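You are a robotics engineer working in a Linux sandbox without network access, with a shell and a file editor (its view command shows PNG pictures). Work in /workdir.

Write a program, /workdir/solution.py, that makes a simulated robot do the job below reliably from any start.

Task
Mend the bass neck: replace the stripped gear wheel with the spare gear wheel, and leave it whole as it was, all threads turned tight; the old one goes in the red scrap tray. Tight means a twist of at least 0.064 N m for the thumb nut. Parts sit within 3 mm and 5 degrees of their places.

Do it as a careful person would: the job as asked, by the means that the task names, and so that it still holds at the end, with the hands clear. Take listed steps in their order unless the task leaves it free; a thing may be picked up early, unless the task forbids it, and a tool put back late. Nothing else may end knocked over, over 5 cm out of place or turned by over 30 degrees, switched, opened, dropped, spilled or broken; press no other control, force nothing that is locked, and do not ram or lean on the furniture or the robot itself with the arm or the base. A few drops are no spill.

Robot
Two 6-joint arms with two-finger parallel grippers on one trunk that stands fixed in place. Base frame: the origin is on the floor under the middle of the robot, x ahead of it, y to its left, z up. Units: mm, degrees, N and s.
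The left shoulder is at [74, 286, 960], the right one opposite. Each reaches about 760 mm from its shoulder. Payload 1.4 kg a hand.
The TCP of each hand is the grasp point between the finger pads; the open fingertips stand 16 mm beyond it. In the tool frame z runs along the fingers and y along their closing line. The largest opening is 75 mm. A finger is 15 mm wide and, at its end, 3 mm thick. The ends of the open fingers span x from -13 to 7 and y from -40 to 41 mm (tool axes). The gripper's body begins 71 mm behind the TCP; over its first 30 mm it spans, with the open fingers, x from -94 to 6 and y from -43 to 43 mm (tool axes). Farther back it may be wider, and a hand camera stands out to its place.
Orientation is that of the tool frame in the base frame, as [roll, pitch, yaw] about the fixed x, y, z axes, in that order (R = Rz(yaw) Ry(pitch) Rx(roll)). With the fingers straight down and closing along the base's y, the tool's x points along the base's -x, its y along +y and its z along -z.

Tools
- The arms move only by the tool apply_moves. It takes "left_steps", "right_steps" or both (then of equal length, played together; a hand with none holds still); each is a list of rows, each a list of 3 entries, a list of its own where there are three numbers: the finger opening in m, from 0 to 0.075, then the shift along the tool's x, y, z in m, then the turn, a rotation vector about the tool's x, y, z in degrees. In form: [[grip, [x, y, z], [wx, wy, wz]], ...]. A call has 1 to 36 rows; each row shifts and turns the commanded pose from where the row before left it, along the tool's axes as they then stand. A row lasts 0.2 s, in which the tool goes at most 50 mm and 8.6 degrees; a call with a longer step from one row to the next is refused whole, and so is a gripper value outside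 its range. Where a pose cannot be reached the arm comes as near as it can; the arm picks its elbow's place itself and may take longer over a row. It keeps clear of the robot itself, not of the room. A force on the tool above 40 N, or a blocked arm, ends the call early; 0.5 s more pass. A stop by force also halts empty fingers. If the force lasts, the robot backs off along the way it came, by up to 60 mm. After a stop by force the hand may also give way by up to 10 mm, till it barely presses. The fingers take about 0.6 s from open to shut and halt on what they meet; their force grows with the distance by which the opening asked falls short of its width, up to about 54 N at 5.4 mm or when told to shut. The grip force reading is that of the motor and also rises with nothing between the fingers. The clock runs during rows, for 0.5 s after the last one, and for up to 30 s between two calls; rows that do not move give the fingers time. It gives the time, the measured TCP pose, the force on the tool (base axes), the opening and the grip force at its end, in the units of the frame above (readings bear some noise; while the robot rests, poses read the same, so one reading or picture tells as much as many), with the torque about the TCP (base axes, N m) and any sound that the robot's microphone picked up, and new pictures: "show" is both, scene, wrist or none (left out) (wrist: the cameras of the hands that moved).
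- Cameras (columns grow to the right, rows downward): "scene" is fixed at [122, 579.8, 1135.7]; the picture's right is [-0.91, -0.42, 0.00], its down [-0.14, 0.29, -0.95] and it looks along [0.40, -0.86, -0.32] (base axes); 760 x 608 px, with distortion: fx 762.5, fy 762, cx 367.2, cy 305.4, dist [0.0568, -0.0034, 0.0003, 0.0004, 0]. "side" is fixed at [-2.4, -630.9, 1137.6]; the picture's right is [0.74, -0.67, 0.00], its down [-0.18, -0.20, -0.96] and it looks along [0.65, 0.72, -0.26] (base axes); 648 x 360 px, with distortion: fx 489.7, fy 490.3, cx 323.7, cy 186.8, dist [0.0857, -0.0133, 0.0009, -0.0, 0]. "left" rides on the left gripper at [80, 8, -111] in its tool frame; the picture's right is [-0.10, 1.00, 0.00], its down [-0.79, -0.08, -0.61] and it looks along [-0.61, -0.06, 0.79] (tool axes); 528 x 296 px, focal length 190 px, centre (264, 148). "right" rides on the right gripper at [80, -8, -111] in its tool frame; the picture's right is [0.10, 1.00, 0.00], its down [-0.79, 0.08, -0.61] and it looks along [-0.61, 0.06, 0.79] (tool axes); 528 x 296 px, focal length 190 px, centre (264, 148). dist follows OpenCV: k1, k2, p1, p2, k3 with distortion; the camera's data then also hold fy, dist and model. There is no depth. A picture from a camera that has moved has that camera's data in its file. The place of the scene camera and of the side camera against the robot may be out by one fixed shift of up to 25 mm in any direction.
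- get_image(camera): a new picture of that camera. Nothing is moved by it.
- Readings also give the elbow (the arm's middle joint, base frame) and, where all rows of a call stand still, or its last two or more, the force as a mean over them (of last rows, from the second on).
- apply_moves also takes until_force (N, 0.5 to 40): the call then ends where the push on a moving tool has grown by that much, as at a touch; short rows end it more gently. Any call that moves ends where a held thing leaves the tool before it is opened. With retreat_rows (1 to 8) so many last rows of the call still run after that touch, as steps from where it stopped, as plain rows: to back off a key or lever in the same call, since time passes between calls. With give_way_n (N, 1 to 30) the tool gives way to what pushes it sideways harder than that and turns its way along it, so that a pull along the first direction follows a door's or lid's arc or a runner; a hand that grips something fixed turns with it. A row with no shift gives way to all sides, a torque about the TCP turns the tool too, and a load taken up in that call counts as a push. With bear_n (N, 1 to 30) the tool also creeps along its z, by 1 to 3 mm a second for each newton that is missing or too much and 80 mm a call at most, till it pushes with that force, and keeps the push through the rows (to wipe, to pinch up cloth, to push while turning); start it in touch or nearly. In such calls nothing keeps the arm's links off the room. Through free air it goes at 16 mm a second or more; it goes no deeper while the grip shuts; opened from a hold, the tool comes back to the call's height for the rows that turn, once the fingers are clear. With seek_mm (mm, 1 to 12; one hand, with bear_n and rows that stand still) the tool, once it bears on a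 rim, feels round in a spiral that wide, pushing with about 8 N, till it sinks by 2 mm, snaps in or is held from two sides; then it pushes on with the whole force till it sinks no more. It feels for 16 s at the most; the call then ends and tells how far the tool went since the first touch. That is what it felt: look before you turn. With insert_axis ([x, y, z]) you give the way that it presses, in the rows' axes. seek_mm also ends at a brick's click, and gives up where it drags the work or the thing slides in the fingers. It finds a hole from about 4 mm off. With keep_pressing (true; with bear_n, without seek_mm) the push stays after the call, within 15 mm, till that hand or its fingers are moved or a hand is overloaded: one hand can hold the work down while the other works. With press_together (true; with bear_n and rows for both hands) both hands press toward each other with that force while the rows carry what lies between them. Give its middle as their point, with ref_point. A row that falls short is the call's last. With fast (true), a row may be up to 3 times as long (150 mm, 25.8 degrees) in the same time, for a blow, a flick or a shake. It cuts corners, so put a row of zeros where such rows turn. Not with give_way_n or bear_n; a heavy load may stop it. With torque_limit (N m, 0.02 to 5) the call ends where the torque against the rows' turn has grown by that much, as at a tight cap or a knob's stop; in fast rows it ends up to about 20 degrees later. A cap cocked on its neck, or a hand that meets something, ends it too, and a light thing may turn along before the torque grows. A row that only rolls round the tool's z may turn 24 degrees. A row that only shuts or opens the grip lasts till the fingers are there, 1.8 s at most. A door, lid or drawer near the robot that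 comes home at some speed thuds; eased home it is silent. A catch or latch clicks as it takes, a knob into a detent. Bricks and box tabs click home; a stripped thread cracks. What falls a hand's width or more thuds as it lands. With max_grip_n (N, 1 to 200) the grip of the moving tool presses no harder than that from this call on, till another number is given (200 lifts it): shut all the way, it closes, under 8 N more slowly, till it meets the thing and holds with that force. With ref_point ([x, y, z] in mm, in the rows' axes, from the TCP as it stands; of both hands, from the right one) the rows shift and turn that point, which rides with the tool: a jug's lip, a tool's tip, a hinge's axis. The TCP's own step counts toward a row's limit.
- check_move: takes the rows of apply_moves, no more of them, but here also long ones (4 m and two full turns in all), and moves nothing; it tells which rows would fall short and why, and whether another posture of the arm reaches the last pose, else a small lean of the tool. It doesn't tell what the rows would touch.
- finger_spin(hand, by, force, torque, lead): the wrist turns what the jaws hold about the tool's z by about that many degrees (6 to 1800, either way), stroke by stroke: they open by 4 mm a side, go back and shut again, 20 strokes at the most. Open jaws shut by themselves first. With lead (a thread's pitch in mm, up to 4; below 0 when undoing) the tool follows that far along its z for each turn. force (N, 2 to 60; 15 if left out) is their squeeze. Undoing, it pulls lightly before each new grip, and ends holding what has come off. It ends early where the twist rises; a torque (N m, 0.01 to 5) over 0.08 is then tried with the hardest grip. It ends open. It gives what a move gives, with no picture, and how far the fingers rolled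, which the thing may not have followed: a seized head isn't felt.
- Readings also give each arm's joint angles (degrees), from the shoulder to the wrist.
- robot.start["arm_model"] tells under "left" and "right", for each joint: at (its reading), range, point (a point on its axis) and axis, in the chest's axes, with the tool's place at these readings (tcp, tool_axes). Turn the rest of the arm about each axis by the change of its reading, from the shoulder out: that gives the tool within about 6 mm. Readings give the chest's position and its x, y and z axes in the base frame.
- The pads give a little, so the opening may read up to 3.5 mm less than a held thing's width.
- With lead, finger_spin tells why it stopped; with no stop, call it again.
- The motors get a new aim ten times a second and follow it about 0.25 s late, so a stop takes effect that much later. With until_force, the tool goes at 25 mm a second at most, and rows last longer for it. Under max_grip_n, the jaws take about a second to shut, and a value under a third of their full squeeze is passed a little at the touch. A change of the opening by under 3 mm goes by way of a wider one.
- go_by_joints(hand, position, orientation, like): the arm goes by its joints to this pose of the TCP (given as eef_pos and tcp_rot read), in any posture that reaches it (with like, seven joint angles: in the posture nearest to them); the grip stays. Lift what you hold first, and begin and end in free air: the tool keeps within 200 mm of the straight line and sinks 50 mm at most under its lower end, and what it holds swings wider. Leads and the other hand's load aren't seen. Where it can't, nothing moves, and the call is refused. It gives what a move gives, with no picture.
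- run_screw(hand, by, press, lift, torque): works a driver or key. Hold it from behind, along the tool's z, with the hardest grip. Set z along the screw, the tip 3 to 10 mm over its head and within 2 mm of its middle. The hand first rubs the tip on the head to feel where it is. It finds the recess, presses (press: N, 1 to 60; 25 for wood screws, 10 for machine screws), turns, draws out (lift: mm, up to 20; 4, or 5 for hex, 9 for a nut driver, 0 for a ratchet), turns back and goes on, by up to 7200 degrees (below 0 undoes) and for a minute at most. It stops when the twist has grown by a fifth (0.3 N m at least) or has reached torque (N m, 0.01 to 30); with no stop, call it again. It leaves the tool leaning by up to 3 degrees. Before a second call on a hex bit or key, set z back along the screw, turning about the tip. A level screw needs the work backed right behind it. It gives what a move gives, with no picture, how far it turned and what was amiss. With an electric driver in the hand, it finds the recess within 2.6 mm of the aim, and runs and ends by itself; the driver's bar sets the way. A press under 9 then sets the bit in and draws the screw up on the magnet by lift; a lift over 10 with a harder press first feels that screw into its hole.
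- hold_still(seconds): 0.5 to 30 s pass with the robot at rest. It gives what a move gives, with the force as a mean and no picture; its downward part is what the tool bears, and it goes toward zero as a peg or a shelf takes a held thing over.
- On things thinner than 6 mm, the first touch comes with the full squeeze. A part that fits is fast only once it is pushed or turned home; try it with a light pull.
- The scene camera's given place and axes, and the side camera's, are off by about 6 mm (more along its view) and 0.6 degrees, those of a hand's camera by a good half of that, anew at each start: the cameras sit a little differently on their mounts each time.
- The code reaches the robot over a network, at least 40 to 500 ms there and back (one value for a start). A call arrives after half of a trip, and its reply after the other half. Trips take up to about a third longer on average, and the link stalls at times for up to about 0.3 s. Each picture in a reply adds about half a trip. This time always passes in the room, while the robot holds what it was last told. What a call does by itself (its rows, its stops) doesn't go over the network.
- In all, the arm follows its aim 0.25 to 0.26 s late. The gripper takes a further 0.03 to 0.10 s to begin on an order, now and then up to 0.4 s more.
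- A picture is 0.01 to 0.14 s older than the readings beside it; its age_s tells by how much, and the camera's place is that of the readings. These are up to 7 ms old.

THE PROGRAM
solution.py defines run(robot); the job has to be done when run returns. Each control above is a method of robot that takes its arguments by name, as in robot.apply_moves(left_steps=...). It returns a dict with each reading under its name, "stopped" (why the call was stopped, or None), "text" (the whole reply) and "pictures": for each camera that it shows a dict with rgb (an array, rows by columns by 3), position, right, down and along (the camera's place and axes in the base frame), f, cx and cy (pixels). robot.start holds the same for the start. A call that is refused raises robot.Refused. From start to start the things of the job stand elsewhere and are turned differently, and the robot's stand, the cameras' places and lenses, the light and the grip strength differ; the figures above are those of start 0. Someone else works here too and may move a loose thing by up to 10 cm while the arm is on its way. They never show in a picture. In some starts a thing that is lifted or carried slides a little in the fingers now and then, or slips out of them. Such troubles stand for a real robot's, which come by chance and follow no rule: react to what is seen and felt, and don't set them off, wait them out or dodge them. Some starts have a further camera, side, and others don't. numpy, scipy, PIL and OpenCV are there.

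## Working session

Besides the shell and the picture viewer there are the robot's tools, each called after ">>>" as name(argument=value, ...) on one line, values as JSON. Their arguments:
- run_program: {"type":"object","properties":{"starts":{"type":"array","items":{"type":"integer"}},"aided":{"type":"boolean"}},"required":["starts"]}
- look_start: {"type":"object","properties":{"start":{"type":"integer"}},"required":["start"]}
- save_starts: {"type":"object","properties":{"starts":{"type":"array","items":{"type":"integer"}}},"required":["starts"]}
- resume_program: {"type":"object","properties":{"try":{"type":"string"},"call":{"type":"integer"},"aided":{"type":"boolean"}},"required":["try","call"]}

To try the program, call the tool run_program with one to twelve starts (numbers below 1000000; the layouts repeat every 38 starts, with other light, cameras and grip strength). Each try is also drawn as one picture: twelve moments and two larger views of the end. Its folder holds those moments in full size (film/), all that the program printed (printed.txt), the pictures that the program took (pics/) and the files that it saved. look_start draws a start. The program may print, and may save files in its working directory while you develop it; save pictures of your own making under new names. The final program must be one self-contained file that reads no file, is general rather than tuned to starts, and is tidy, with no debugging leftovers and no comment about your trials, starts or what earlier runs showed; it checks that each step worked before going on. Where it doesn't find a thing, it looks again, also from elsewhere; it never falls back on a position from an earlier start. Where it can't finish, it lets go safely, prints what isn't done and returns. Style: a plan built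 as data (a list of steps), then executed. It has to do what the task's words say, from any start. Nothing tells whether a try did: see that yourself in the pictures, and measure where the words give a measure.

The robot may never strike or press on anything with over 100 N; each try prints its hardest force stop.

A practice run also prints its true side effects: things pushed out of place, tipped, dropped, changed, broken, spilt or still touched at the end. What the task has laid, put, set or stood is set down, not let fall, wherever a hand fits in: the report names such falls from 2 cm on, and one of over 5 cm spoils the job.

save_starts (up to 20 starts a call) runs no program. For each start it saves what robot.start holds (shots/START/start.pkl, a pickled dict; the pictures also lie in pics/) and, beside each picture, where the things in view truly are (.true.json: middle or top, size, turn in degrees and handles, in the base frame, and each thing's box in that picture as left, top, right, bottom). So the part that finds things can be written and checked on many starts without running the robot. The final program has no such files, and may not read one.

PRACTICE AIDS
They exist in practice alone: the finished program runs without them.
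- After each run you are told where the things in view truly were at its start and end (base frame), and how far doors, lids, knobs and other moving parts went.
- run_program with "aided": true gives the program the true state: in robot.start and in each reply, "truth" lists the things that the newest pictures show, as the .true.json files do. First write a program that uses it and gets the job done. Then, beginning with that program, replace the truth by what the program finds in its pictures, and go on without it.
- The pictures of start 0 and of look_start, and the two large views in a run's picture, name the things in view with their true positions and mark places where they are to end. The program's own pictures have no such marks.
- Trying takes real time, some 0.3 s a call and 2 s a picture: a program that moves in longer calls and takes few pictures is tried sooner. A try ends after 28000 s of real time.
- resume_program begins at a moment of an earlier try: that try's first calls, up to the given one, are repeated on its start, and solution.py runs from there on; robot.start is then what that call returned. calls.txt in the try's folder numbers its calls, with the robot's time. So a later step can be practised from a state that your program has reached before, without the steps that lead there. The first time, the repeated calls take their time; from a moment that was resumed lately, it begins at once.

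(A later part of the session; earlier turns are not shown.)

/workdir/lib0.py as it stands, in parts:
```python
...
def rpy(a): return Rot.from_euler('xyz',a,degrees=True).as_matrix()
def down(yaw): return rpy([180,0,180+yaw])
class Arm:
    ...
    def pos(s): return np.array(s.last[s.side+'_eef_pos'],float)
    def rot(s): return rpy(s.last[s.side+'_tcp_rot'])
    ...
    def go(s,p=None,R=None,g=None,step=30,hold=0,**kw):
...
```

View /workdir/pics/a.png

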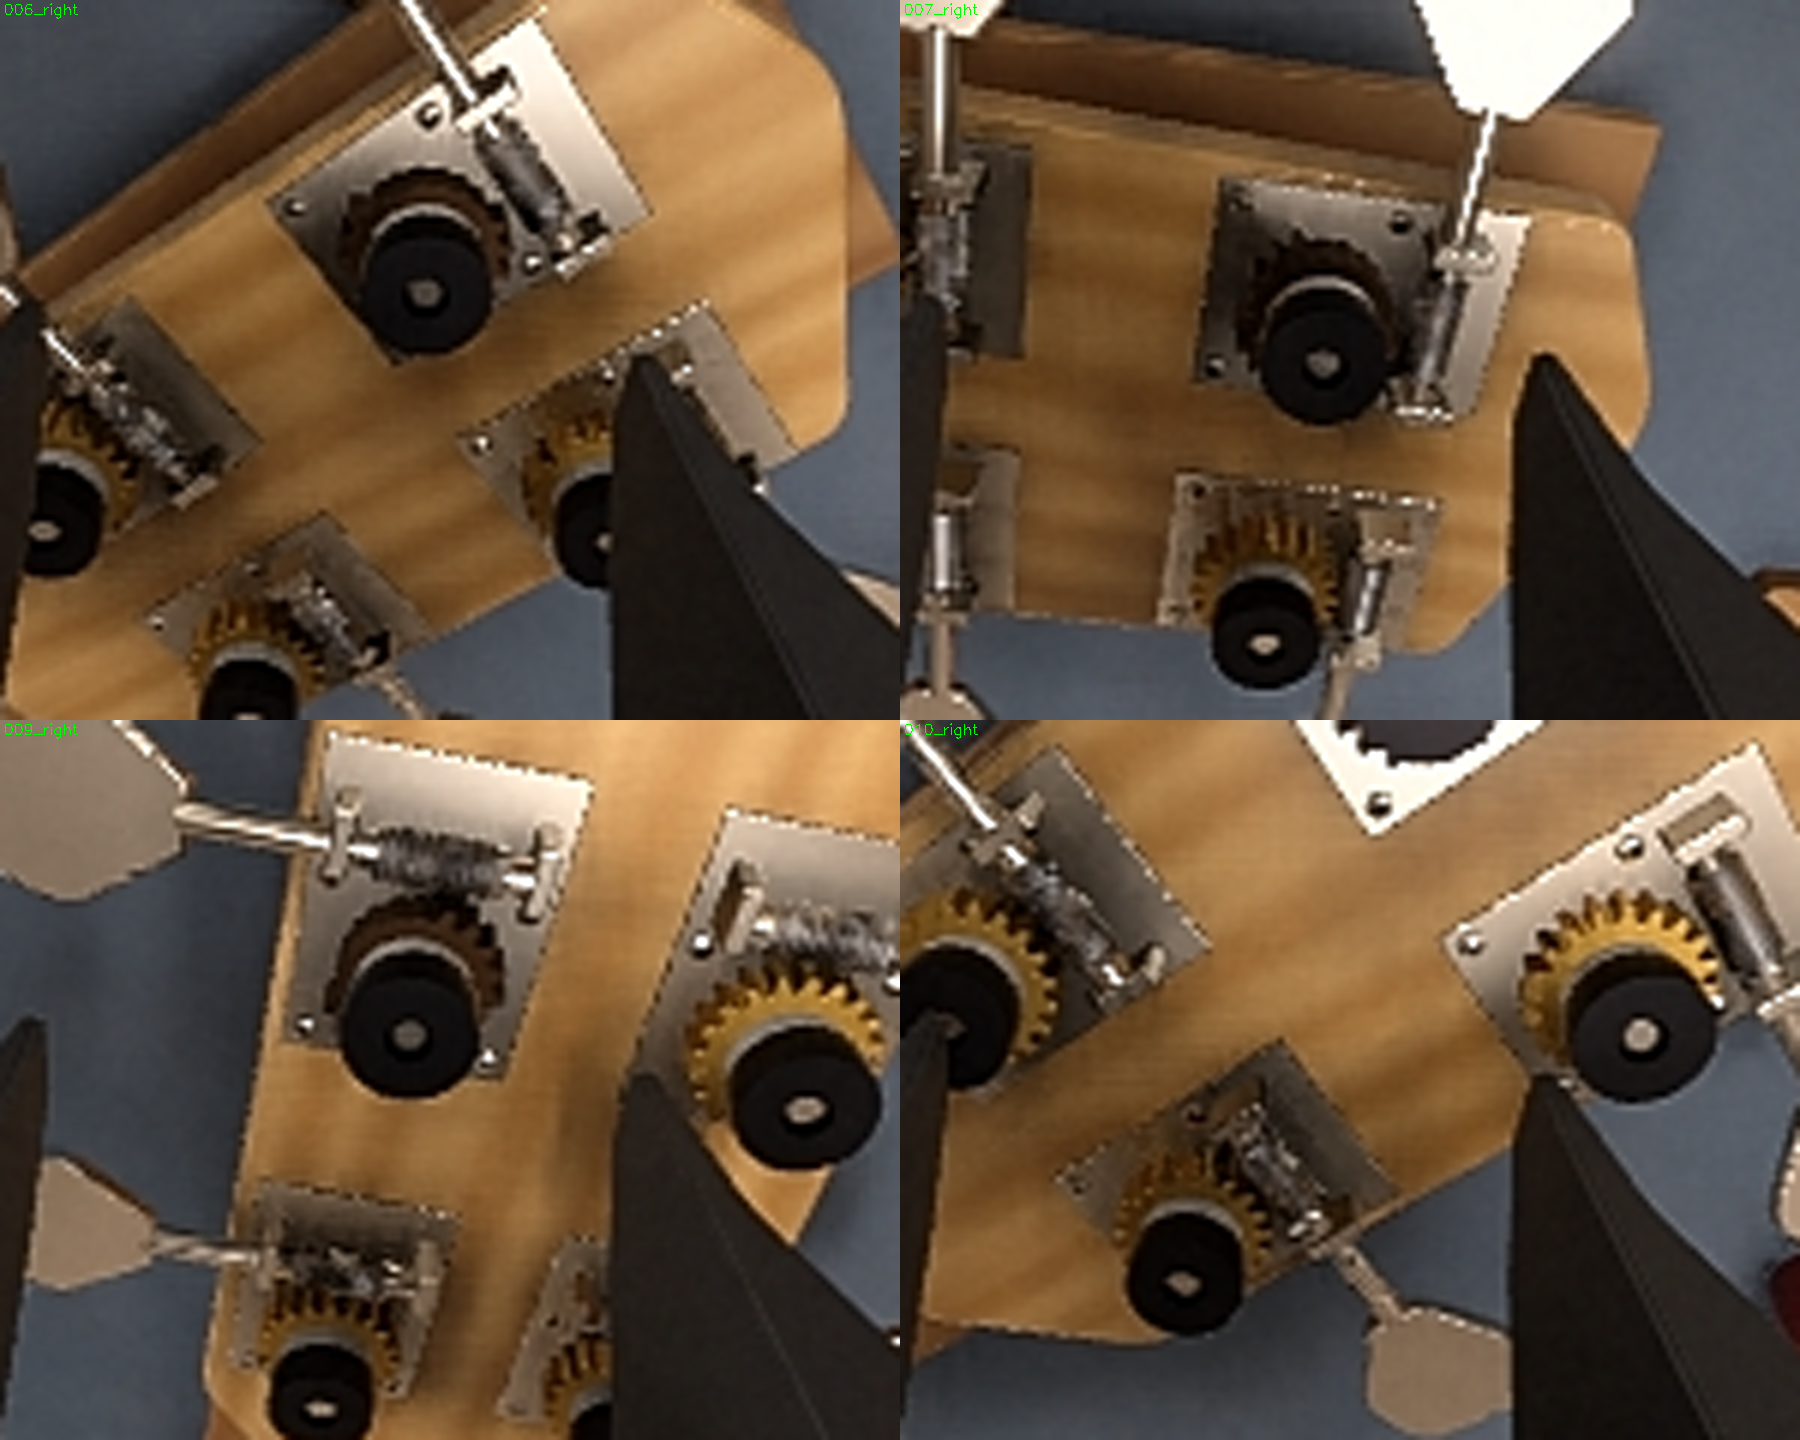

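View /workdir/pics/b.png

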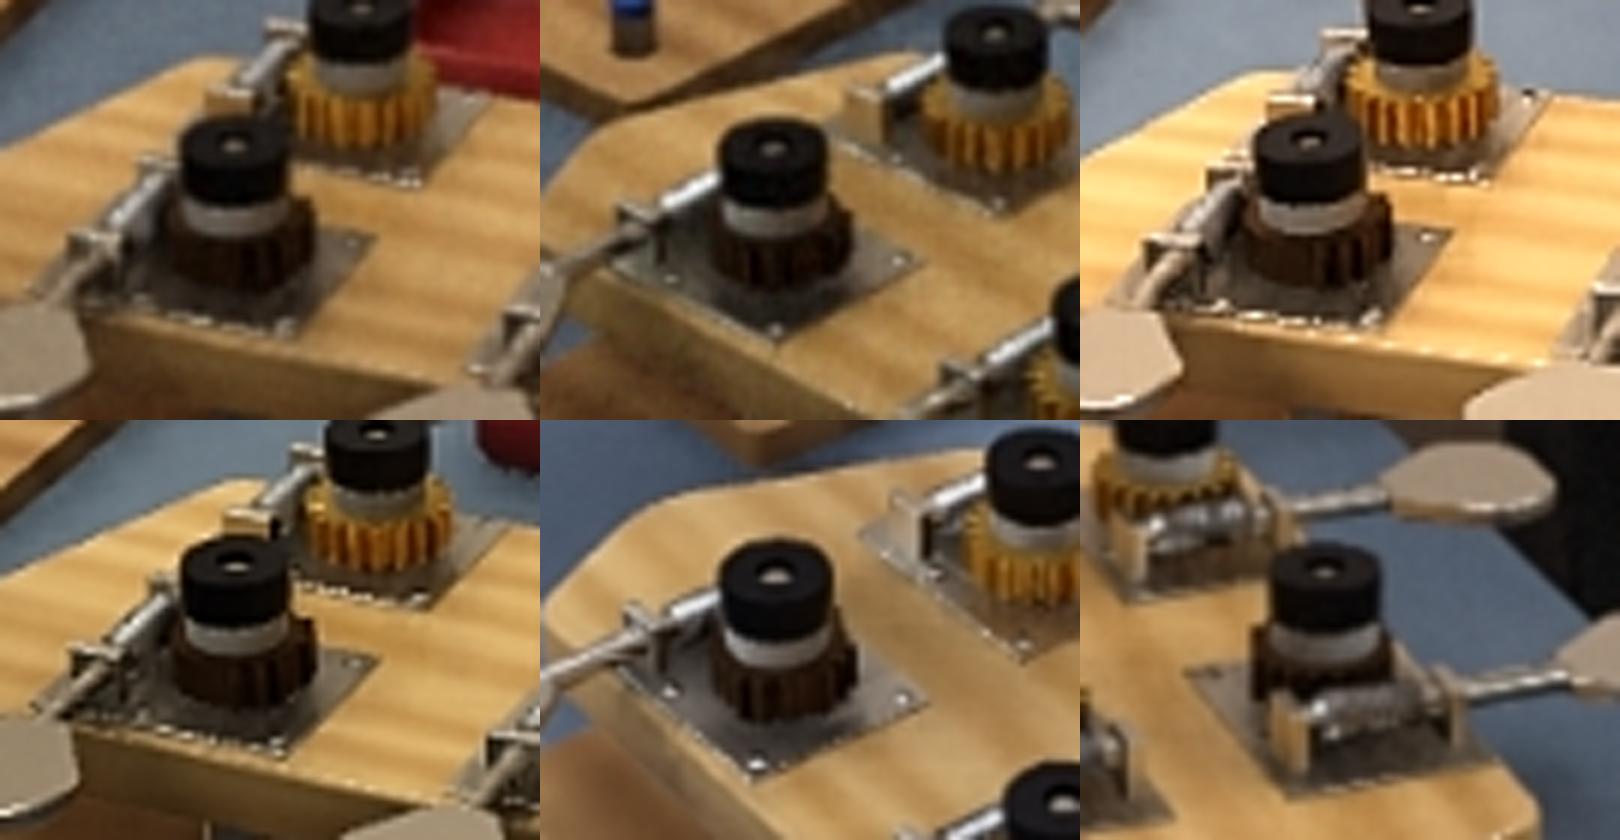

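```bash
cd /workdir; cat > kin.py <<'E'
import numpy as np
from scipy.spatial.transform import Rotation as Rot
from scipy.optimize import least_squares
def rv(v): return Rot.from_rotvec(v).as_matrix()
class Kin:
    def __init__(s,start,side):
        m=start['arm_model'][side]; I=[0,1,3,4,5,6]
        s.at=np.radians(np.array(m['at'])[I]); s.rng=np.radians(np.array(m['range'])[I])
        s.pt=np.array(m['point'])[I]+np.array([0,0,960.]); ax=np.array(m['axis'])[I]; s.ax=ax/np.linalg.norm(ax,axis=1)[:,None]
        s.tcp=np.array(m['tcp'])+np.array([0,0,960.]); s.R=Rot.from_matrix(np.array(m['tool_axes']).T).as_matrix()
    def fk(s,q,jac=False):
        R=np.eye(3);t=np.zeros(3);A=[];P=[]
        for i in range(6):
            A.append(R@s.ax[i]);P.append(R@s.pt[i]+t)
            Ri=rv(s.ax[i]*(q[i]-s.at[i])); t=t+R@(s.pt[i]-Ri@s.pt[i]); R=R@Ri
        p=R@s.tcp+t
        if jac: return p,R@s.R,np.array(A),np.array(P)
        return p,R@s.R
    def ik(s,p,R,q0=None):
        q=np.array(s.at if q0 is None else q0)
        for it in range(60):
            pc,Rc,A,P=s.fk(q,True)
            e=np.r_[p-pc,200*Rot.from_matrix(R@Rc.T).as_rotvec()]
            if np.linalg.norm(e)<.05: break
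            J=np.vstack([np.cross(A,pc-P).T,200*A.T])
            dq=np.linalg.solve(J.T@J+100*np.eye(6),J.T@e); dq*=min(1,.4/np.abs(dq).max())
            q=np.clip(q+dq,s.rng[:,0],s.rng[:,1])
        return q,np.linalg.norm(e)
E
cat > t1.py <<'E'
import pickle,numpy as np
from kin import *
from lib0 import *
st=pickle.load(open('shots/0/start.pkl','rb'))
log=pickle.load(open('runs/003_start0/log.pkl','rb'))
K={s:Kin(st,s) for s in('left','right')}
for o in log:
    q=np.radians(np.array(o['right_joint angles'])[[0,1,3,4,5,6]]); p,R=K['right'].fk(q)
    print(p-o['right_eef_pos'],np.degrees(Rot.from_matrix(R@rpy(o['right_tcp_rot']).T).as_rotvec()))
def pose(yaw,t): return down(yaw)@rv([0,-np.radians(t),0])
print(pose(0,30)[:,2])
for name,P in [('spare19',[631,-46,758]),('spare17',[560,-2,758]),('spare32',[539,93,758]),('spare21',[502,56,758]),('tray7',[700,70,765]),('tray13',[680,7,765]),('tray18',[608,130,765])]:
  for side in K:
    res=[]
    for yaw in range(-180,180,15):
        for t in sorted(range(-70,71,5),key=abs):
            R=pose(yaw,t); p=np.array(P,float)
            b=np.arctan2(p[1]-K[side].pt[0,1],p[0]-60)*K[side].ax[0,2]
            q,e=K[side].ik(p,R,np.array([b,1.1,.7,1,1.57,0]))
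            if e<.1 and q[2]>np.radians(14): res.append((yaw,t));break
    print(name,side,res)
E
python3 t1.py
```

```text
[ 0.07 -0.03 -0.34] [ 0.04  0.07 -0.04]
[-0.3   0.11  0.18] [-0.   -0.    0.09]
[ 0.06 -0.15 -0.49] [-0.04  0.04 -0.1 ]
[ 0.06  0.33 -0.15] [ 0.03 -0.02 -0.  ]
[ 0.02 -0.25 -0.16] [-0. -0. -0.]
[ 0.39 -0.41 -0.08] [-0.03 -0.06 -0.  ]
[ 0.11 -0.29 -0.12] [ 0.01 -0.05 -0.  ]
[ 0.5   0.   -0.87]
spare19 left [(-75, 60), (-60, 50), (-45, 45), (-30, 45), (-15, 45), (0, 50), (15, 65)]
spare19 right [(-30, 50), (-15, 40), (0, 35), (15, 35), (30, 35), (45, 35), (60, 40), (75, 50)]
spare17 left [(-150, -50), (-90, 35), (-75, 30), (-60, 25), (-45, 25), (-30, 25), (-15, 25), (0, 25), (15, 30), (30, 40), (90, -25)]
spare17 right [(-90, -20), (-30, 35), (-15, 30), (0, 25), (15, 25), (30, 25), (45, 25), (60, 25), (75, 30), (90, 35), (150, -25)]
spare32 left [(-150, -25), (-135, 0), (-120, 0), (-105, 0), (-90, 5), (-75, 10), (-60, 10), (-45, 10), (-30, 10), (-15, 10), (0, 10), (15, 10), (30, 10), (45, 5), (60, 0), (75, 0), (90, 0)]
spare32 right [(-15, 50), (0, 40), (15, 35), (30, 35), (45, 35), (60, 35), (75, 40), (90, 45)]
spare21 left [(-150, 0), (-135, 0), (-120, 0), (-105, 0), (-90, 0), (-75, 5), (-60, 5), (-45, 5), (-30, 5), (-15, 5), (0, 5), (15, 5), (30, 0), (45, 0), (60, 0), (75, 0), (90, 0)]
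spare21 right [(-75, -20), (-30, 40), (-15, 25), (0, 25), (15, 20), (30, 20), (45, 20), (60, 20), (75, 20), (90, 25), (105, 35), (150, -40)]
tray7 left [(-60, 65), (-45, 55), (-30, 50), (-15, 50), (0, 50), (15, 60)]
tray7 right [(30, 70)]
tray13 left [(-60, 60), (-45, 55), (-30, 50), (-15, 50), (0, 55), (15, 65)]
tray13 right [(-15, 70), (0, 60), (15, 55), (30, 55), (45, 55), (60, 60)]
tray18 left [(-135, -20), (-75, 30), (-60, 25), (-45, 25), (-30, 20), (-15, 20), (0, 25), (15, 25), (30, 25), (45, 35), (105, -10)]
tray18 right [(0, 70), (15, 60), (30, 55), (45, 55), (60, 60), (75, 65)]
```

```bash
cd /workdir; cat > solution.py <<'E'
import sys; sys.path.insert(0,'/workdir')
from lib0 import *
def run(robot):
    L=Arm(robot,'left');R=Arm(robot,'right')
    L.go([260,300,1000])
    log=[]
    def e(tag=''):
        o=R.last
        print(tag,o['clock'],'cmd',R.p,'err',R.pos()-R.p,np.degrees(Rot.from_matrix(R.rot()@R.R.T).as_rotvec()),'F',o['right_contact_force'],o['stopped'])
    R.go([404,-61,900],down(-45));e('big')
    for i in range(4): R.go();e('hold')
    R.last=robot.hold_still(seconds=3);e('hs')
    R.go([404,-61,860],down(-45));e('down')
    for i in range(3): R.go();e('hold')
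    for d in [[1,0,0]]*5+[[-1,0,0]]*5+[[0,1,0]]*5+[[0,-1,0]]*5+[[0,0,1]]*4+[[0,0,-1]]*4:
        o=R.go(R.p+d,hold=2,show='wrist');e(str(d));log.append(o)
    rng=np.random.default_rng(0)
    for i in range(30):
        p=np.array([425,-65,0])+rng.uniform([-40,-40,860],[40,40,920])
        Rm=down(rng.uniform(-80,80))@Rot.from_rotvec(rng.uniform(-8,8,3),degrees=True).as_matrix()
        o=R.go(p,Rm,hold=4,show='wrist');e('rand');log.append(o)
    pickle.dump(log,open('log.pkl','wb'))
E
```

```text
(no output)
```

>>> run_program(starts=[0])

```text
start 0: the program ran to its end; ended at 175 s after 69 calls; force stops 0; side effects: none; picture: runs/004_start0/film.png
truly, at the start (base frame, mm): brass gear wheel middle [458.0, -115.0, 805.0], turned 135.0 degrees; nylon thrust washer middle [458.0, -115.0, 812.0], turned 135.0 degrees; brass gear wheel middle [496.0, -76.0, 805.0], turned 135.0 degrees; nylon thrust washer middle [496.0, -76.0, 812.0], turned 135.0 degrees; spare gear wheel middle [309.0, 65.0, 744.0], turned -153.0 degrees; nylon thrust washer middle [404.0, -61.0, 812.0], turned 135.0 degrees; brass gear wheel middle [443.0, -23.0, 805.0], turned 135.0 degrees; nylon thrust washer middle [443.0, -23.0, 812.0], turned 135.0 degrees; thumb nut middle [458.0, -115.0, 818.0], turned 135.0 degrees; thumb nut middle [496.0, -76.0, 818.0], turned 135.0 degrees; thumb nut middle [404.0, -61.0, 818.0], turned 135.0 degrees; thumb nut middle [443.0, -23.0, 818.0], turned 135.0 degrees; stripped gear wheel middle [404.0, -61.0, 805.0], turned 135.0 degrees; red scrap tray top [530.0, 123.0, 744.0], turned -56.0 degrees; red pole magnet middle [339.0, 144.0, 752.0], turned -45.0 degrees; blue pole magnet middle [371.0, 113.0, 752.0], turned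 -45.0 degrees
truly, at the end (base frame, mm): brass gear wheel middle [458.0, -115.0, 805.0], turned 135.0 degrees; nylon thrust washer middle [458.0, -115.0, 812.0], turned 135.0 degrees; brass gear wheel middle [496.0, -76.0, 805.0], turned 135.0 degrees; nylon thrust washer middle [496.0, -76.0, 812.0], turned 135.0 degrees; spare gear wheel middle [309.0, 65.0, 744.0], turned -153.0 degrees; nylon thrust washer middle [404.0, -61.0, 812.0], turned 135.0 degrees; brass gear wheel middle [443.0, -23.0, 805.0], turned 135.0 degrees; nylon thrust washer middle [443.0, -23.0, 812.0], turned 135.0 degrees; thumb nut middle [458.0, -115.0, 818.0], turned 135.0 degrees; thumb nut middle [496.0, -76.0, 818.0], turned 135.0 degrees; thumb nut middle [404.0, -61.0, 818.0], turned 135.0 degrees; thumb nut middle [443.0, -23.0, 818.0], turned 135.0 degrees; stripped gear wheel middle [404.0, -61.0, 805.0], turned 135.0 degrees; red scrap tray top [530.0, 123.0, 744.0], turned -56.0 degrees; bass neck middle [654.0, -272.0, 780.0], turned 135.0 degrees; red pickup coil middle [223.0, 378.0, 748.0], turned 45.0 degrees
.36] err [ -6.11 -47.47 -34.76] [ -8.24   1.78 -87.91] F [2.3, 0.3, -0.7] None
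rand 96.8 cmd [421.03 -41.29 873.84] err [ 24.47 -34.81 -37.24] [ -2.26   4.29 -25.86] F [2.1, 1.1, 0.4] None
rand 99.6 cmd [431.43 -81.1  900.32] err [ 10.17 -37.8  -32.42] [ -2.34   3.55 -25.77] F [-2.6, -0.7, 0.0] None
rand 105.0 cmd [435.33 -30.83 886.42] err [ 75.17 -18.67 -49.12] [  6.26  -5.39 -26.08] F [5.9, 3.1, -3.0] None
rand 106.4 cmd [464.61 -29.08 887.6 ] err [ 47.39 -19.52 -47.  ] [ 5.77 -8.73  8.  ] F [2.5, 0.6, -2.4] None
rand 109.2 cmd [418.17 -46.24 902.67] err [  8.63 -50.46 -48.57] [0.01 3.   7.99] F [8.8, 5.2, 0.3] None
rand 111.9 cmd [ 462.43 -103.82  911.82] err [ 11.07 -42.78 -41.22] [-0.19  3.53  8.04] F [1.5, 1.5, 0.1] None
rand 115.6 cmd [456.19 -39.21 888.8 ] err [ 40.21 -49.39 -42.7 ] [  1.99 -11.45  38.93] F [-10.8, -4.6, -5.3] None
rand 118.4 cmd [428.11 -69.58 915.86] err [ 31.29 -76.52 -32.16] [ 1.54 -2.16 39.14] F [4.1, 1.0, 0.9] None
rand 122.4 cmd [ 442.54 -103.72  905.48] err [ 48.16 -61.28 -36.88] [ 1.47 -1.23 38.36] F [2.0, 0.2, -0.3] None
rand 126.8 cmd [390.34 -77.46 885.82] err [ 42.36 -99.34 -36.62] [ 1.43 -1.51 38.33] F [2.3, 0.3, 0.0] None
rand 132.3 cmd [456.05 -86.93 867.47] err [ 34.35 -52.27 -30.67] [ 1.88 -2.07 39.12] F [-3.4, -1.6, -0.1] None
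rand 137.1 cmd [429.84 -81.93 884.77] err [ 36.56 -72.57 -36.37] [ 1.92 -1.27 38.19] F [1.9, 1.8, -0.1] None
rand 142.0 cmd [429.21 -57.49 910.9 ] err [ 20.29 -79.41 -37.  ] [ 1.52 -1.39 39.08] F [2.9, 0.7, 0.9] None
rand 145.1 cmd [450.82 -71.77 909.79] err [ 25.08 -63.73 -36.09] [ 1.88 -1.16 38.58] F [3.3, -0.2, 0.9] None
rand 147.8 cmd [406.91 -48.79 916.63] err [ 21.79 -93.51 -35.43] [ 2.13 -1.52 38.14] F [2.6, 0.8, 0.3] None
rand 152.7 cmd [419.38 -65.89 918.59] err [ 28.62 -84.41 -32.39] [ 1.67 -2.08 38.53] F [-0.8, -0.5, -0.9] None
rand 155.7 cmd [455.5  -64.14 880.66] err [ 19.5  -61.16 -29.96] [ 1.59 -1.88 38.24] F [-1.5, -0.4, -1.2] None
rand 158.1 cmd [449.99 -51.57 917.5 ] err [ 10.51 -68.23 -34.9 ] [ 1.87 -1.3  38.74] F [1.9, 0.9, 1.0] None
rand 163.9 cmd [396.3  -51.4  902.88] err [  22.7  -100.6   -37.08] [ 1.63 -1.34 39.22] F [1.7, 0.9, 0.3] None
rand 167.8 cmd [431.27 -89.47 891.56] err [ 71.83 -61.43 -43.96] [ 1.83 -9.99 38.26] F [-8.6, -3.2, -4.5] None
rand 170.4 cmd [385.51 -43.19 918.7 ] err [  26.69 -110.31  -32.3 ] [ 1.55 -2.25 38.43] F [4.5, 1.6, 1.6] None
rand 174.2 cmd [400.61 -58.78 896.13] err [ 29.39 -96.22 -33.63] [ 2.14 -2.21 38.17] F [-0.8, -1.2, -0.2] None
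```

```bash
cd /workdir; head -52 runs/004_start0/printed.txt | cut -c1-150; python3 -c "
import pickle
log=pickle.load(open('runs/004_start0/log.pkl','rb'))
for i,o in enumerate(log):
    t=[l for l in o['text'].split('\n') if not l.startswith(('left_','right_','chest','clock','right joints'))]
    if t: print(i,t)
" | cut -c1-400 | head -8
```

```text
big 5.2 cmd [404. -61. 900.] err [ 2.2 -1.   0.6] [-0.14 -0.14 -0.1 ] F [-5.8, -4.3, -0.9] None
hold 6.4 cmd [404. -61. 900.] err [ 2.6 -0.6  1. ] [ 0.07 -0.21 -0.1 ] F [-2.1, -1.5, -0.8] None
hold 7.5 cmd [404. -61. 900.] err [ 2.6 -0.6  1. ] [ 0.07 -0.21 -0.1 ] F [-1.3, -0.7, -0.8] None
hold 8.7 cmd [404. -61. 900.] err [ 2.6 -0.5  1. ] [ 0.07 -0.21 -0.1 ] F [-1.9, -1.3, -0.6] None
hold 9.9 cmd [404. -61. 900.] err [ 2.6 -0.5  1. ] [ 0.07 -0.21 -0.1 ] F [-0.8, -1.2, -0.7] None
hs 13.9 cmd [404. -61. 900.] err [ 2.5 -0.2  1. ] [ 0.07 -0.21 -0.1 ] F [-1.1, -0.3, -0.4] None
down 15.3 cmd [404. -61. 860.] err [2.3 1.5 4.3] [ 0.07 -0.21  0.  ] F [0.5, -0.5, 1.3] None
hold 16.5 cmd [404. -61. 860.] err [2.4 1.1 4.4] [ 0.07 -0.21 -0.1 ] F [-0.7, -0.2, 0.8] None
hold 17.6 cmd [404. -61. 860.] err [2.4 1.1 4.3] [ 0.07 -0.21 -0.1 ] F [1.0, 0.4, 0.3] None
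hold 18.8 cmd [404. -61. 860.] err [2.4 1.1 4.3] [ 0.07 -0.21 -0.1 ] F [0.0, 0.3, 0.4] None
[1, 0, 0] 20.4 cmd [405. -61. 860.] err [1.1 0.8 3.3] [ 0.07 -0.21 -0.1 ] F [0.5, 0.4, -0.1] None
[1, 0, 0] 22.2 cmd [406. -61. 860.] err [0.1 0.  1.4] [-0.07  0.07 -0.1 ] F [-1.9, -0.6, -0.7] None
[1, 0, 0] 24.0 cmd [407. -61. 860.] err [-0.9  0.   1.4] [-0.07  0.07 -0.1 ] F [-2.1, -0.5, -0.5] None
[1, 0, 0] 25.8 cmd [408. -61. 860.] err [-0.8  0.3  0.5] [-0.07  0.07 -0.1 ] F [-1.9, -0.7, 0.4] None
[1, 0, 0] 27.6 cmd [409. -61. 860.] err [0.6 1.1 1.7] [ 0.07 -0.21 -0.2 ] F [-0.8, -1.0, 0.1] None
[-1, 0, 0] 29.4 cmd [408. -61. 860.] err [1.5 1.4 1.8] [ 0.07 -0.21 -0.1 ] F [-1.6, 0.0, 0.1] None
[-1, 0, 0] 31.2 cmd [407. -61. 860.] err [0.9 0.5 0.3] [-0.07  0.07 -0.1 ] F [1.6, 0.4, -0.1] None
[-1, 0, 0] 33.0 cmd [406. -61. 860.] err [ 0.7  0.7 -0.4] [-0.21  0.21  0.  ] F [1.2, 0.0, -0.5] None
[-1, 0, 0] 34.8 cmd [405. -61. 860.] err [-1.3 -0.4 -3.5] [-0.35  0.64  0.  ] F [0.6, 1.2, -0.7] None
[-1, 0, 0] 36.6 cmd [404. -61. 860.] err [-0.4 -0.1 -3.1] [-0.35  0.49  0.  ] F [2.3, 1.3, -1.2] None
[0, 1, 0] 38.4 cmd [404. -60. 860.] err [-0.4 -1.1 -3.1] [-0.35  0.49  0.  ] F [1.2, 1.5, 0.3] None
[0, 1, 0] 40.2 cmd [404. -59. 860.] err [-0.5 -2.1 -3. ] [-0.35  0.49  0.  ] F [0.6, 0.5, -0.4] None
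[0, 1, 0] 42.0 cmd [404. -58. 860.] err [-0.9 -2.6 -2.9] [-0.28  0.57  0.  ] F [0.6, 0.2, -1.5] None
[0, 1, 0] 43.7 cmd [404. -57. 860.] err [ 0.6 -0.6 -1.5] [-0.14  0.14 -0.  ] F [-1.6, -0.4, -0.5] None
[0, 1, 0] 45.6 cmd [404. -56. 860.] err [ 0.4 -1.6 -1.2] [-0.14  0.14 -0.  ] F [-0.2, -1.1, 0.6] None
[0, -1, 0] 47.4 cmd [404. -57. 860.] err [ 0.4 -0.5 -1.2] [-0.14  0.14 -0.  ] F [-0.4, -1.7, -0.9] None
[0, -1, 0] 49.2 cmd [404. -58. 860.] err [ 0.7  0.1 -1.2] [-0.14  0.14 -0.  ] F [-0.3, -0.2, -0.1] None
[0, -1, 0] 51.0 cmd [404. -59. 860.] err [ 0.9  1.1 -1.1] [-0.14  0.14 -0.  ] F [1.1, 0.9, 0.4] None
[0, -1, 0] 52.8 cmd [404. -60. 860.] err [-0.4  1.  -1.6] [-0.21  0.35 -0.1 ] F [1.1, -0.1, 0.0] None
[0, -1, 0] 54.6 cmd [404. -61. 860.] err [-0.4  1.  -2.5] [-0.28  0.42 -0.1 ] F [0.4, 1.0, -0.3] None
[0, 0, 1] 56.4 cmd [404. -61. 861.] err [-0.7  1.1 -3.5] [-0.28  0.42 -0.1 ] F [0.3, -0.5, 0.3] None
[0, 0, 1] 58.2 cmd [404. -61. 862.] err [-0.4  0.3 -4.4] [-0.28  0.42 -0.1 ] F [0.1, -0.3, -1.0] None
[0, 0, 1] 60.1 cmd [404. -61. 863.] err [-0.4  0.2 -5.1] [-0.28  0.42 -0.1 ] F [-0.2, 0.4, -0.7] None
[0, 0, 1] 61.9 cmd [404. -61. 864.] err [-0.9  0.2 -5.9] [-0.35  0.5  -0.1 ] F [0.8, -0.3, -0.8] None
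[0, 0, -1] 63.7 cmd [404. -61. 863.] err [-0.9  0.2 -4.8] [-0.35  0.5  -0.1 ] F [0.3, 0.6, -1.5] None
[0, 0, -1] 65.5 cmd [404. -61. 862.] err [-1.   0.5 -3.7] [-0.35  0.5  -0.1 ] F [2.5, 0.8, -0.8] None
[0, 0, -1] 67.3 cmd [404. -61. 861.] err [-0.6  0.8 -2.7] [-0.28  0.42  0.  ] F [2.0, 0.3, -0.4] None
[0, 0, -1] 69.2 cmd [404. -61. 860.] err [-1.3  0.  -3.2] [-0.35  0.5  -0.1 ] F [1.4, 0.3, -0.6] None
rand 72.3 cmd [435.96 -83.42 862.46] err [0.84 0.02 0.64] [-0.09 -0.15  0.34] F [-2.6, -1.0, -0.6] None
rand 75.8 cmd [443.36 -61.51 916.1 ] err [ 26.84   1.91 -33.9 ] [ -0.42  -1.97 -74.31] F [-11.8, -4.8, -3.6] None
rand 79.3 cmd [443.37 -90.95 911.79] err [-35.27   6.35 -28.89] [ -9.54   3.34 -73.75] F [2.3, 0.3, -0.3] None
rand 81.9 cmd [394.94 -51.35 898.83] err [ 38.96  23.65 -34.23] [ -8.43   2.25 -73.91] F [-3.6, -2.3, 0.1] None
rand 84.9 cmd [439.84 -52.96 901.31] err [  4.66 -18.24 -35.41] [ -9.07   3.08 -73.23] F [1.9, 0.9, -0.3] None
rand 88.6 cmd [409.82 -66.13 913.37] err [ 45.48  33.63 -41.57] [  0.32  -1.07 -88.31] F [-11.0, -6.4, -3.8] None
rand 91.0 cmd [432.54 -77.97 883.5 ] err [-20.24   8.67 -31.7 ] [ -8.41   1.66 -87.69] F [4.9, 3.2, 1.2] None
rand 93.4 cmd [451.61 -42.03 874.36] err [ -6.11 -47.47 -34.76] [ -8.24   1.78 -87.91] F [2.3, 0.3, -0.7] None
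rand 96.8 cmd [421.03 -41.29 873.84] err [ 24.47 -34.81 -37.24] [ -2.26   4.29 -25.86] F [2.1, 1.1, 0.4] None
rand 99.6 cmd [431.43 -81.1  900.32] err [ 10.17 -37.8  -32.42] [ -2.34   3.55 -25.77] F [-2.6, -0.7, 0.0] None
rand 105.0 cmd [435.33 -30.83 886.42] err [ 75.17 -18.67 -49.12] [  6.26  -5.39 -26.08] F [5.9, 3.1, -3.0] None
rand 106.4 cmd [464.61 -29.08 887.6 ] err [ 47.39 -19.52 -47.  ] [ 5.77 -8.73  8.  ] F [2.5, 0.6, -2.4] None
rand 109.2 cmd [418.17 -46.24 902.67] err [  8.63 -50.46 -48.57] [0.01 3.   7.99] F [8.8, 5.2, 0.3] None
rand 111.9 cmd [ 462.43 -103.82  911.82] err [ 11.07 -42.78 -41.22] [-0.19  3.53  8.04] F [1.5, 1.5, 0.1] None
29 ['right hand out of reach, approached as far as the arm can: row 10 (row 10: joint 4 at its end (1 is at the shoulder); short by 4.0 mm and 6.0 degrees)']
33 ['right hand out of reach, approached as far as the arm can: row 12 (row 12: joint 4 at its end (1 is at the shoulder); short by 3.0 mm and 7.0 degrees)']
36 ['right hand out of reach, approached as far as the arm can: row 11 (row 11: joint 6 at its end (1 is at the shoulder); short by 3.0 mm and 7.0 degrees)']
39 ['right hand out of reach, approached as far as the arm can: row 1 (row 1: joint 4 at its end (1 is at the shoulder); short by 6.0 mm and 7.0 degrees)']
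42 ['right hand out of reach, approached as far as the arm can: row 12 (row 12: joint 4 at its end (1 is at the shoulder); short by 3.0 mm and 3.0 degrees)']
```

```bash
cd /workdir; cat > t2.py <<'E'
import pickle,numpy as np
from kin import *
from lib0 import *
st=pickle.load(open('shots/0/start.pkl','rb'))
log=pickle.load(open('runs/004_start0/log.pkl','rb'))
K=Kin(st,'right')
C0=np.array([st['pictures']['right'][k] for k in('right','down','along')]).T
Rtc=rpy(st['right_tcp_rot']).T@C0
print(Rtc, rpy(st['right_tcp_rot']).T@(st['pictures']['right']['position']-st['right_eef_pos']))
p=np.array([404,-61,860.])
np.set_printoptions(precision=2,suppress=True,linewidth=200,formatter={'float':lambda x:'%6.2f'%x})
q0=None
for d,o in zip([[1,0,0]]*5+[[-1,0,0]]*5+[[0,1,0]]*5+[[0,-1,0]]*5+[[0,0,1]]*4+[[0,0,-1]]*4,log):
    p=p+d
    qc,e=K.ik(p,down(-45))
    C=np.array([o['pictures']['right'][k] for k in('right','down','along')]).T
    qm,e=K.ik(np.array(o['right_eef_pos']),Rot.from_matrix(C@Rtc.T).as_matrix())
    if q0 is None:q0=qc
    print(np.degrees(qc-q0),np.degrees(qm-q0),np.degrees(qm-qc))
E
python3 t2.py
```

```text
[[ 0.1  -0.79 -0.61]
 [ 1.    0.08  0.06]
 [ 0.   -0.61  0.79]] [  81.7    -7.47 -110.64]
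[  0.00   0.00   0.00   0.00   0.00   0.00] [  0.06  -0.13  -0.58   0.48   0.10   0.11] [  0.06  -0.13  -0.58   0.48   0.10   0.11]
[ -0.06   0.20  -0.34   0.14  -0.00  -0.06] [ -0.03   0.16  -0.62   0.51   0.12   0.04] [  0.04  -0.04  -0.29   0.37   0.12   0.11]
[ -0.13   0.40  -0.68   0.28  -0.00  -0.13] [ -0.02   0.17  -0.63   0.51   0.12   0.05] [  0.10  -0.24   0.05   0.24   0.12   0.17]
[ -0.19   0.61  -1.02   0.41  -0.00  -0.19] [ -0.06   0.48  -0.95   0.52   0.12   0.03] [  0.13  -0.12   0.07   0.11   0.12   0.23]
[ -0.26   0.81  -1.37   0.56  -0.00  -0.26] [ -0.12   0.63  -1.49   0.56   0.12  -0.00] [  0.13  -0.18  -0.12   0.00   0.12   0.25]
[ -0.19   0.61  -1.02   0.41  -0.00  -0.19] [ -0.08   0.64  -1.53   0.58   0.11  -0.00] [  0.11   0.03  -0.51   0.17   0.11   0.19]
[ -0.13   0.40  -0.68   0.28  -0.00  -0.13] [ -0.08   0.70  -1.27   0.66   0.12  -0.03] [  0.04   0.30  -0.59   0.39   0.12   0.10]
[ -0.06   0.20  -0.34   0.14  -0.00  -0.06] [  0.01   0.64  -1.00   0.56   0.10  -0.01] [  0.08   0.44  -0.66   0.42   0.10   0.05]
[  0.00   0.00   0.00   0.00   0.00   0.00] [  0.08   0.56  -0.11   0.21   0.11   0.06] [  0.08   0.56  -0.11   0.21   0.11   0.06]
[  0.06  -0.20   0.34  -0.14   0.00   0.06] [  0.12   0.47  -0.04   0.15   0.11   0.08] [  0.06   0.67  -0.38   0.29   0.11   0.02]
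[  0.18  -0.09   0.15  -0.06  -0.00   0.18] [  0.12   0.47  -0.05   0.16   0.11   0.08] [ -0.06   0.56  -0.20   0.22   0.11  -0.10]
[  0.30   0.02  -0.04   0.01  -0.00   0.30] [  0.13   0.45  -0.04   0.18   0.11   0.08] [ -0.17   0.43  -0.00   0.16   0.11  -0.22]
[  0.41   0.13  -0.23   0.09  -0.00   0.41] [  0.21   0.46  -0.08   0.25   0.10   0.16] [ -0.21   0.33   0.15   0.16   0.10  -0.26]
[  0.53   0.25  -0.42   0.17  -0.00   0.53] [  0.46   0.55  -0.59   0.19   0.11   0.41] [ -0.07   0.30  -0.17   0.03   0.11  -0.12]
[  0.65   0.36  -0.61   0.25  -0.00   0.65] [  0.48   0.52  -0.60   0.27   0.11   0.41] [ -0.17   0.16   0.00   0.02   0.11  -0.23]
[  0.53   0.25  -0.42   0.17  -0.00   0.53] [  0.49   0.52  -0.61   0.26   0.11   0.42] [ -0.04   0.28  -0.20   0.10   0.11  -0.11]
[  0.41   0.13  -0.23   0.09  -0.00   0.41] [  0.42   0.53  -0.61   0.26   0.11   0.39] [  0.01   0.39  -0.39   0.17   0.11  -0.02]
[  0.30   0.02  -0.04   0.01  -0.00   0.30] [  0.41   0.52  -0.64   0.25   0.11   0.40] [  0.11   0.50  -0.60   0.23   0.11   0.10]
[  0.18  -0.09   0.15  -0.06  -0.00   0.18] [  0.36   0.38  -0.27   0.24   0.10   0.36] [  0.18   0.47  -0.42   0.30   0.10   0.18]
[  0.06  -0.20   0.34  -0.14   0.00   0.06] [  0.24   0.41  -0.10   0.15   0.10   0.31] [  0.18   0.62  -0.44   0.28   0.10   0.25]
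[  0.06  -0.26   0.20   0.06   0.00   0.06] [  0.28   0.41  -0.09   0.18   0.10   0.32] [  0.21   0.67  -0.30   0.12   0.10   0.25]
[  0.06  -0.32   0.07   0.25   0.00   0.06] [  0.17   0.37  -0.05   0.17   0.11   0.19] [  0.10   0.69  -0.12  -0.08   0.11   0.13]
[  0.06  -0.38  -0.06   0.45   0.00   0.06] [  0.15   0.33  -0.05   0.20   0.10   0.18] [  0.09   0.71   0.01  -0.24   0.10   0.12]
[  0.06  -0.44  -0.20   0.64   0.00   0.06] [  0.19   0.34  -0.11   0.38   0.10   0.22] [  0.12   0.78   0.09  -0.26   0.10   0.16]
[  0.06  -0.38  -0.06   0.45   0.00   0.06] [  0.19   0.32  -0.10   0.37   0.10   0.23] [  0.12   0.70  -0.03  -0.07   0.10   0.16]
[  0.06  -0.32   0.07   0.25   0.00   0.06] [  0.23   0.27  -0.05   0.31   0.10   0.23] [  0.16   0.59  -0.12   0.06   0.10   0.17]
[  0.06  -0.26   0.20   0.06   0.00   0.06] [  0.24   0.33  -0.15   0.29   0.11   0.22] [  0.18   0.59  -0.35   0.23   0.11   0.16]
[  0.06  -0.20   0.34  -0.14   0.00   0.06] [  0.20   0.27   0.30  -0.02   0.12   0.23] [  0.13   0.47  -0.03   0.12   0.12   0.16]
```

```bash
cd /workdir; python3 - <<'E'
import json
for s in (0,5):
    print(sorted(t['centre'] for t in json.load(open(f'shots/{s}/pics/000_scene.true.json'))['things'] if t['name']=='thumb nut'))
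E
cat > vis0.py <<'E'
import numpy as np, cv2
from scipy.spatial.transform import Rotation as Rot
from scipy import ndimage as ndi
def rv(v): return Rot.from_rotvec(v).as_matrix()
class Cam:
    def __init__(s,pic,R=None,p=None):
        s.pic=pic; s.f=pic['f']; s.c=np.array([pic['cx'],pic['cy']])-.5
        s.R=Rot.from_matrix(np.array([pic[k] for k in('right','down','along')]).T).as_matrix() if R is None else R
        s.p=np.array(pic['position'],float) if p is None else p
        s.rgb=pic['rgb'].astype(np.float32)
    def proj(s,P):
        q=(np.asarray(P)-s.p)@s.R
        return s.c+s.f*q[...,:2]/np.maximum(q[...,2:],1e-3)
    def ray(s,uv):
        uv=(np.asarray(uv,float)-s.c)/s.f
        return np.concatenate([uv,np.ones(uv.shape[:-1]+(1,))],-1)@s.R.T
    def onz(s,uv,z):
        d=s.ray(uv); return s.p+d*((z-s.p[2])/d[...,2:])
    def top(s,ctr,half,res=1.,img=None):
        g=np.arange(-half,half+1e-6,res); X,Y=np.meshgrid(g,g)
        uv=s.proj(np.stack([X+ctr[0],Y+ctr[1],0*X+ctr[2]],-1)).astype(np.float32)
        return cv2.remap(s.rgb if img is None else img,uv[...,0],uv[...,1],cv2.INTER_LINEAR,borderValue=0),g
    def moved(s,x,about):
        D=rv(x[3:]); c=Cam.__new__(Cam); c.__dict__.update(s.__dict__); c.R=D@s.R; c.p=about+D@(s.p-about)+x[:3]; return c
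def sample(img,uv):
    sh=uv.shape[:-1]; uv=uv.reshape(-1,2)
    return ndi.map_coordinates(img,[uv[:,1],uv[:,0]],order=1,mode='nearest').reshape(sh)
def outline(cam,top,r,h,n=48):
    """3D points on silhouette of vertical cylinder"""
    a=np.arange(n)*2*np.pi/n; d=np.stack([np.cos(a),np.sin(a),0*a],-1)
    P=top+r*d; facing=((cam.p-P)*d).sum(1)>0
    P[facing,2]-=h
    T=np.stack([-d[:,1],d[:,0],0*a],-1)
    uv=cam.proj(P); t=cam.proj(P+.01*T)-uv; nn=np.stack([t[:,1],-t[:,0]],-1); nn/=np.linalg.norm(nn,axis=1)[:,None]
    nn*=np.sign(((cam.proj(P+.01*d)-uv)*nn).sum(1))[:,None]
    return P,uv,nn,facing
def nut_cands(cam,ctr,half):
    g=cam.rgb.max(2)
    T,ax=cam.top(ctr,half,1.,np.log(g+8))
    y,x=np.mgrid[-14:15,-14:15]; r=np.hypot(x,y)
    k=lambda m: cv2.filter2D(T,-1,(m/m.sum()).astype(np.float32))
    ring=k((r>4.5)&(r<7.5)); core=ndi.maximum_filter(k(r<1.6),3); out=k((r>10.5)&(r<13))
    S=np.minimum(core-ring,out-ring)
    pk=np.argwhere((S==ndi.maximum_filter(S,11))&(S>.35))
    return sorted([(S[i,j],ctr[0]+ax[j],ctr[1]+ax[i],np.exp(ring[i,j])-8) for i,j in pk],reverse=True)
E
cat > t3.py <<'E'
import pickle
from vis0 import *
np.set_printoptions(precision=2,suppress=True,linewidth=200)
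log=pickle.load(open('runs/003_start0/log.pkl','rb'))+pickle.load(open('runs/004_start0/log.pkl','rb'))[26:32]
for o in log:
    c=Cam(o['pictures']['right'])
    print(o['right_eef_pos']); print(np.array(nut_cands(c,np.array([450,-70,822]),120)[:7]).T)
E
python3 t3.py
```

```text
[[404.0, -61.0, 818.0], [443.0, -23.0, 818.0], [458.0, -115.0, 818.0], [496.0, -76.0, 818.0]]
[[440.0, -96.0, 818.0], [478.0, -58.0, 818.0], [494.0, -150.0, 818.0], [532.0, -112.0, 818.0]]
[415.6, -55.3, 946.9]
[[  1.58   1.27   1.26   1.16   0.73   0.51   0.48]
 [457.   501.   334.   447.   407.   395.   491.  ]
 [-94.   -58.    -1.    -1.   -36.   -31.   -64.  ]
 [  9.4   10.67   3.19  19.11  27.11  62.16  35.83]]
[403.6, -61.2, 896.7]
[[   1.44    1.31    1.02    0.93    0.8     0.52    0.46]
 [ 453.    501.    334.    445.    405.    480.    484.  ]
 [ -98.    -62.   -189.     -7.    -43.    -46.    -56.  ]
 [   8.36    9.76    9.3    17.11   19.75   39.53   28.75]]
[403.6, -61.5, 868.7]
[[   1.24    1.13    1.13    0.94    0.68    0.58    0.47]
 [ 500.    334.    451.    403.    445.    393.    439.  ]
 [ -65.   -190.    -99.    -45.     -9.    -49.    -17.  ]
 [  10.74    4.09    9.71   18.87   18.39   31.44   40.39]]
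[405.6, -59.9, 853.9]
[[   1.17    1.14    0.97    0.84    0.83    0.64    0.6 ]
 [ 498.    334.    401.    335.    452.    391.    444.  ]
 [ -64.   -169.    -46.   -149.    -99.    -49.    -10.  ]
 [  10.94   -0.33   16.58   12.49   14.83   27.9    18.13]]
[405.0, -61.2, 849.7]
[[   1.51    0.96    0.92    0.84    0.69    0.62    0.57]
 [ 446.    441.    425.    397.    335.    393.    533.  ]
 [-103.     -4.   -186.    -44.   -111.    -58.   -169.  ]
 [  13.09   15.08   -0.3    14.11   -0.5    19.89   53.14]]
[402.4, -59.6, 847.4]
[[   1.29    1.27    1.11    1.01    0.69    0.64    0.54]
 [ 460.    407.    453.    334.    380.    398.    544.  ]
 [-108.    -49.    -13.    -12.     45.    -40.   -161.  ]
 [  16.06   15.68   19.48    0.22    0.34   27.76   65.67]]
[459.0, -61.5, 849.4]
[[   1.18    0.93    0.83    0.8     0.54    0.44    0.43]
 [ 506.    449.    459.    407.    439.    451.    398.  ]
 [ -64.     -6.   -101.    -45.    -84.   -104.    -36.  ]
 [   8.48   23.98   12.14   63.23   53.27   40.25  101.67]]
[403.4, -60.2, 858.3]
[[   1.37    1.3     1.21    0.89    0.69    0.66    0.65]
 [ 459.    406.    452.    334.    330.    382.    398.  ]
 [-106.    -48.    -11.    -14.    -81.     45.    -39.  ]
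 [  10.83   12.47   15.      0.35   26.04   -0.28   23.85]]
[402.7, -61.0, 856.8]
[[   1.37    1.26    1.13    0.85    0.7     0.67    0.55]
 [ 459.    406.    452.    335.    398.    382.    546.  ]
 [-107.    -49.    -12.    -12.    -40.     45.   -159.  ]
 [  12.15   13.86   17.3    -0.34   25.77    0.21   56.47]]
[436.8, -83.4, 863.1]
[[   1.58    1.32    1.22    1.17    0.99    0.85    0.6 ]
 [ 460.    502.    450.    565.    408.    348.    355.  ]
 [-108.    -72.    -15.     46.    -51.    -74.    -82.  ]
 [  11.9    14.37   63.56   -3.42   26.83   32.89   39.96]]
[470.2, -59.6, 882.2]
[[  1.46   1.04   1.     0.88   0.45   0.43   0.41]
 [498.   446.   458.   405.   437.   383.   388.  ]
 [-62.    -5.   -99.   -44.     1.   -56.   -28.  ]
 [ 12.88  48.01  14.46  75.06  81.51  -1.25  -0.04]]
[408.1, -84.6, 882.9]
[[   1.36    1.29    1.24    1.1     1.      0.58    0.58]
 [ 506.    459.    450.    409.    449.    398.    335.  ]
 [ -70.   -103.    -10.    -47.     46.    -36.    -37.  ]
 [  15.39   12.23   30.3    28.      0.7    53.      0.73]]
[433.9, -27.7, 864.6]
[[  1.64   1.29   1.29   1.28   1.15   0.56   0.48]
 [444.   404.   454.   495.   385.   404.   442.  ]
 [-11.   -44.   -99.   -66.    46.   -32.   -75.  ]
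 [ 14.6   14.96  12.53   9.16   0.58  27.7   36.6 ]]
```

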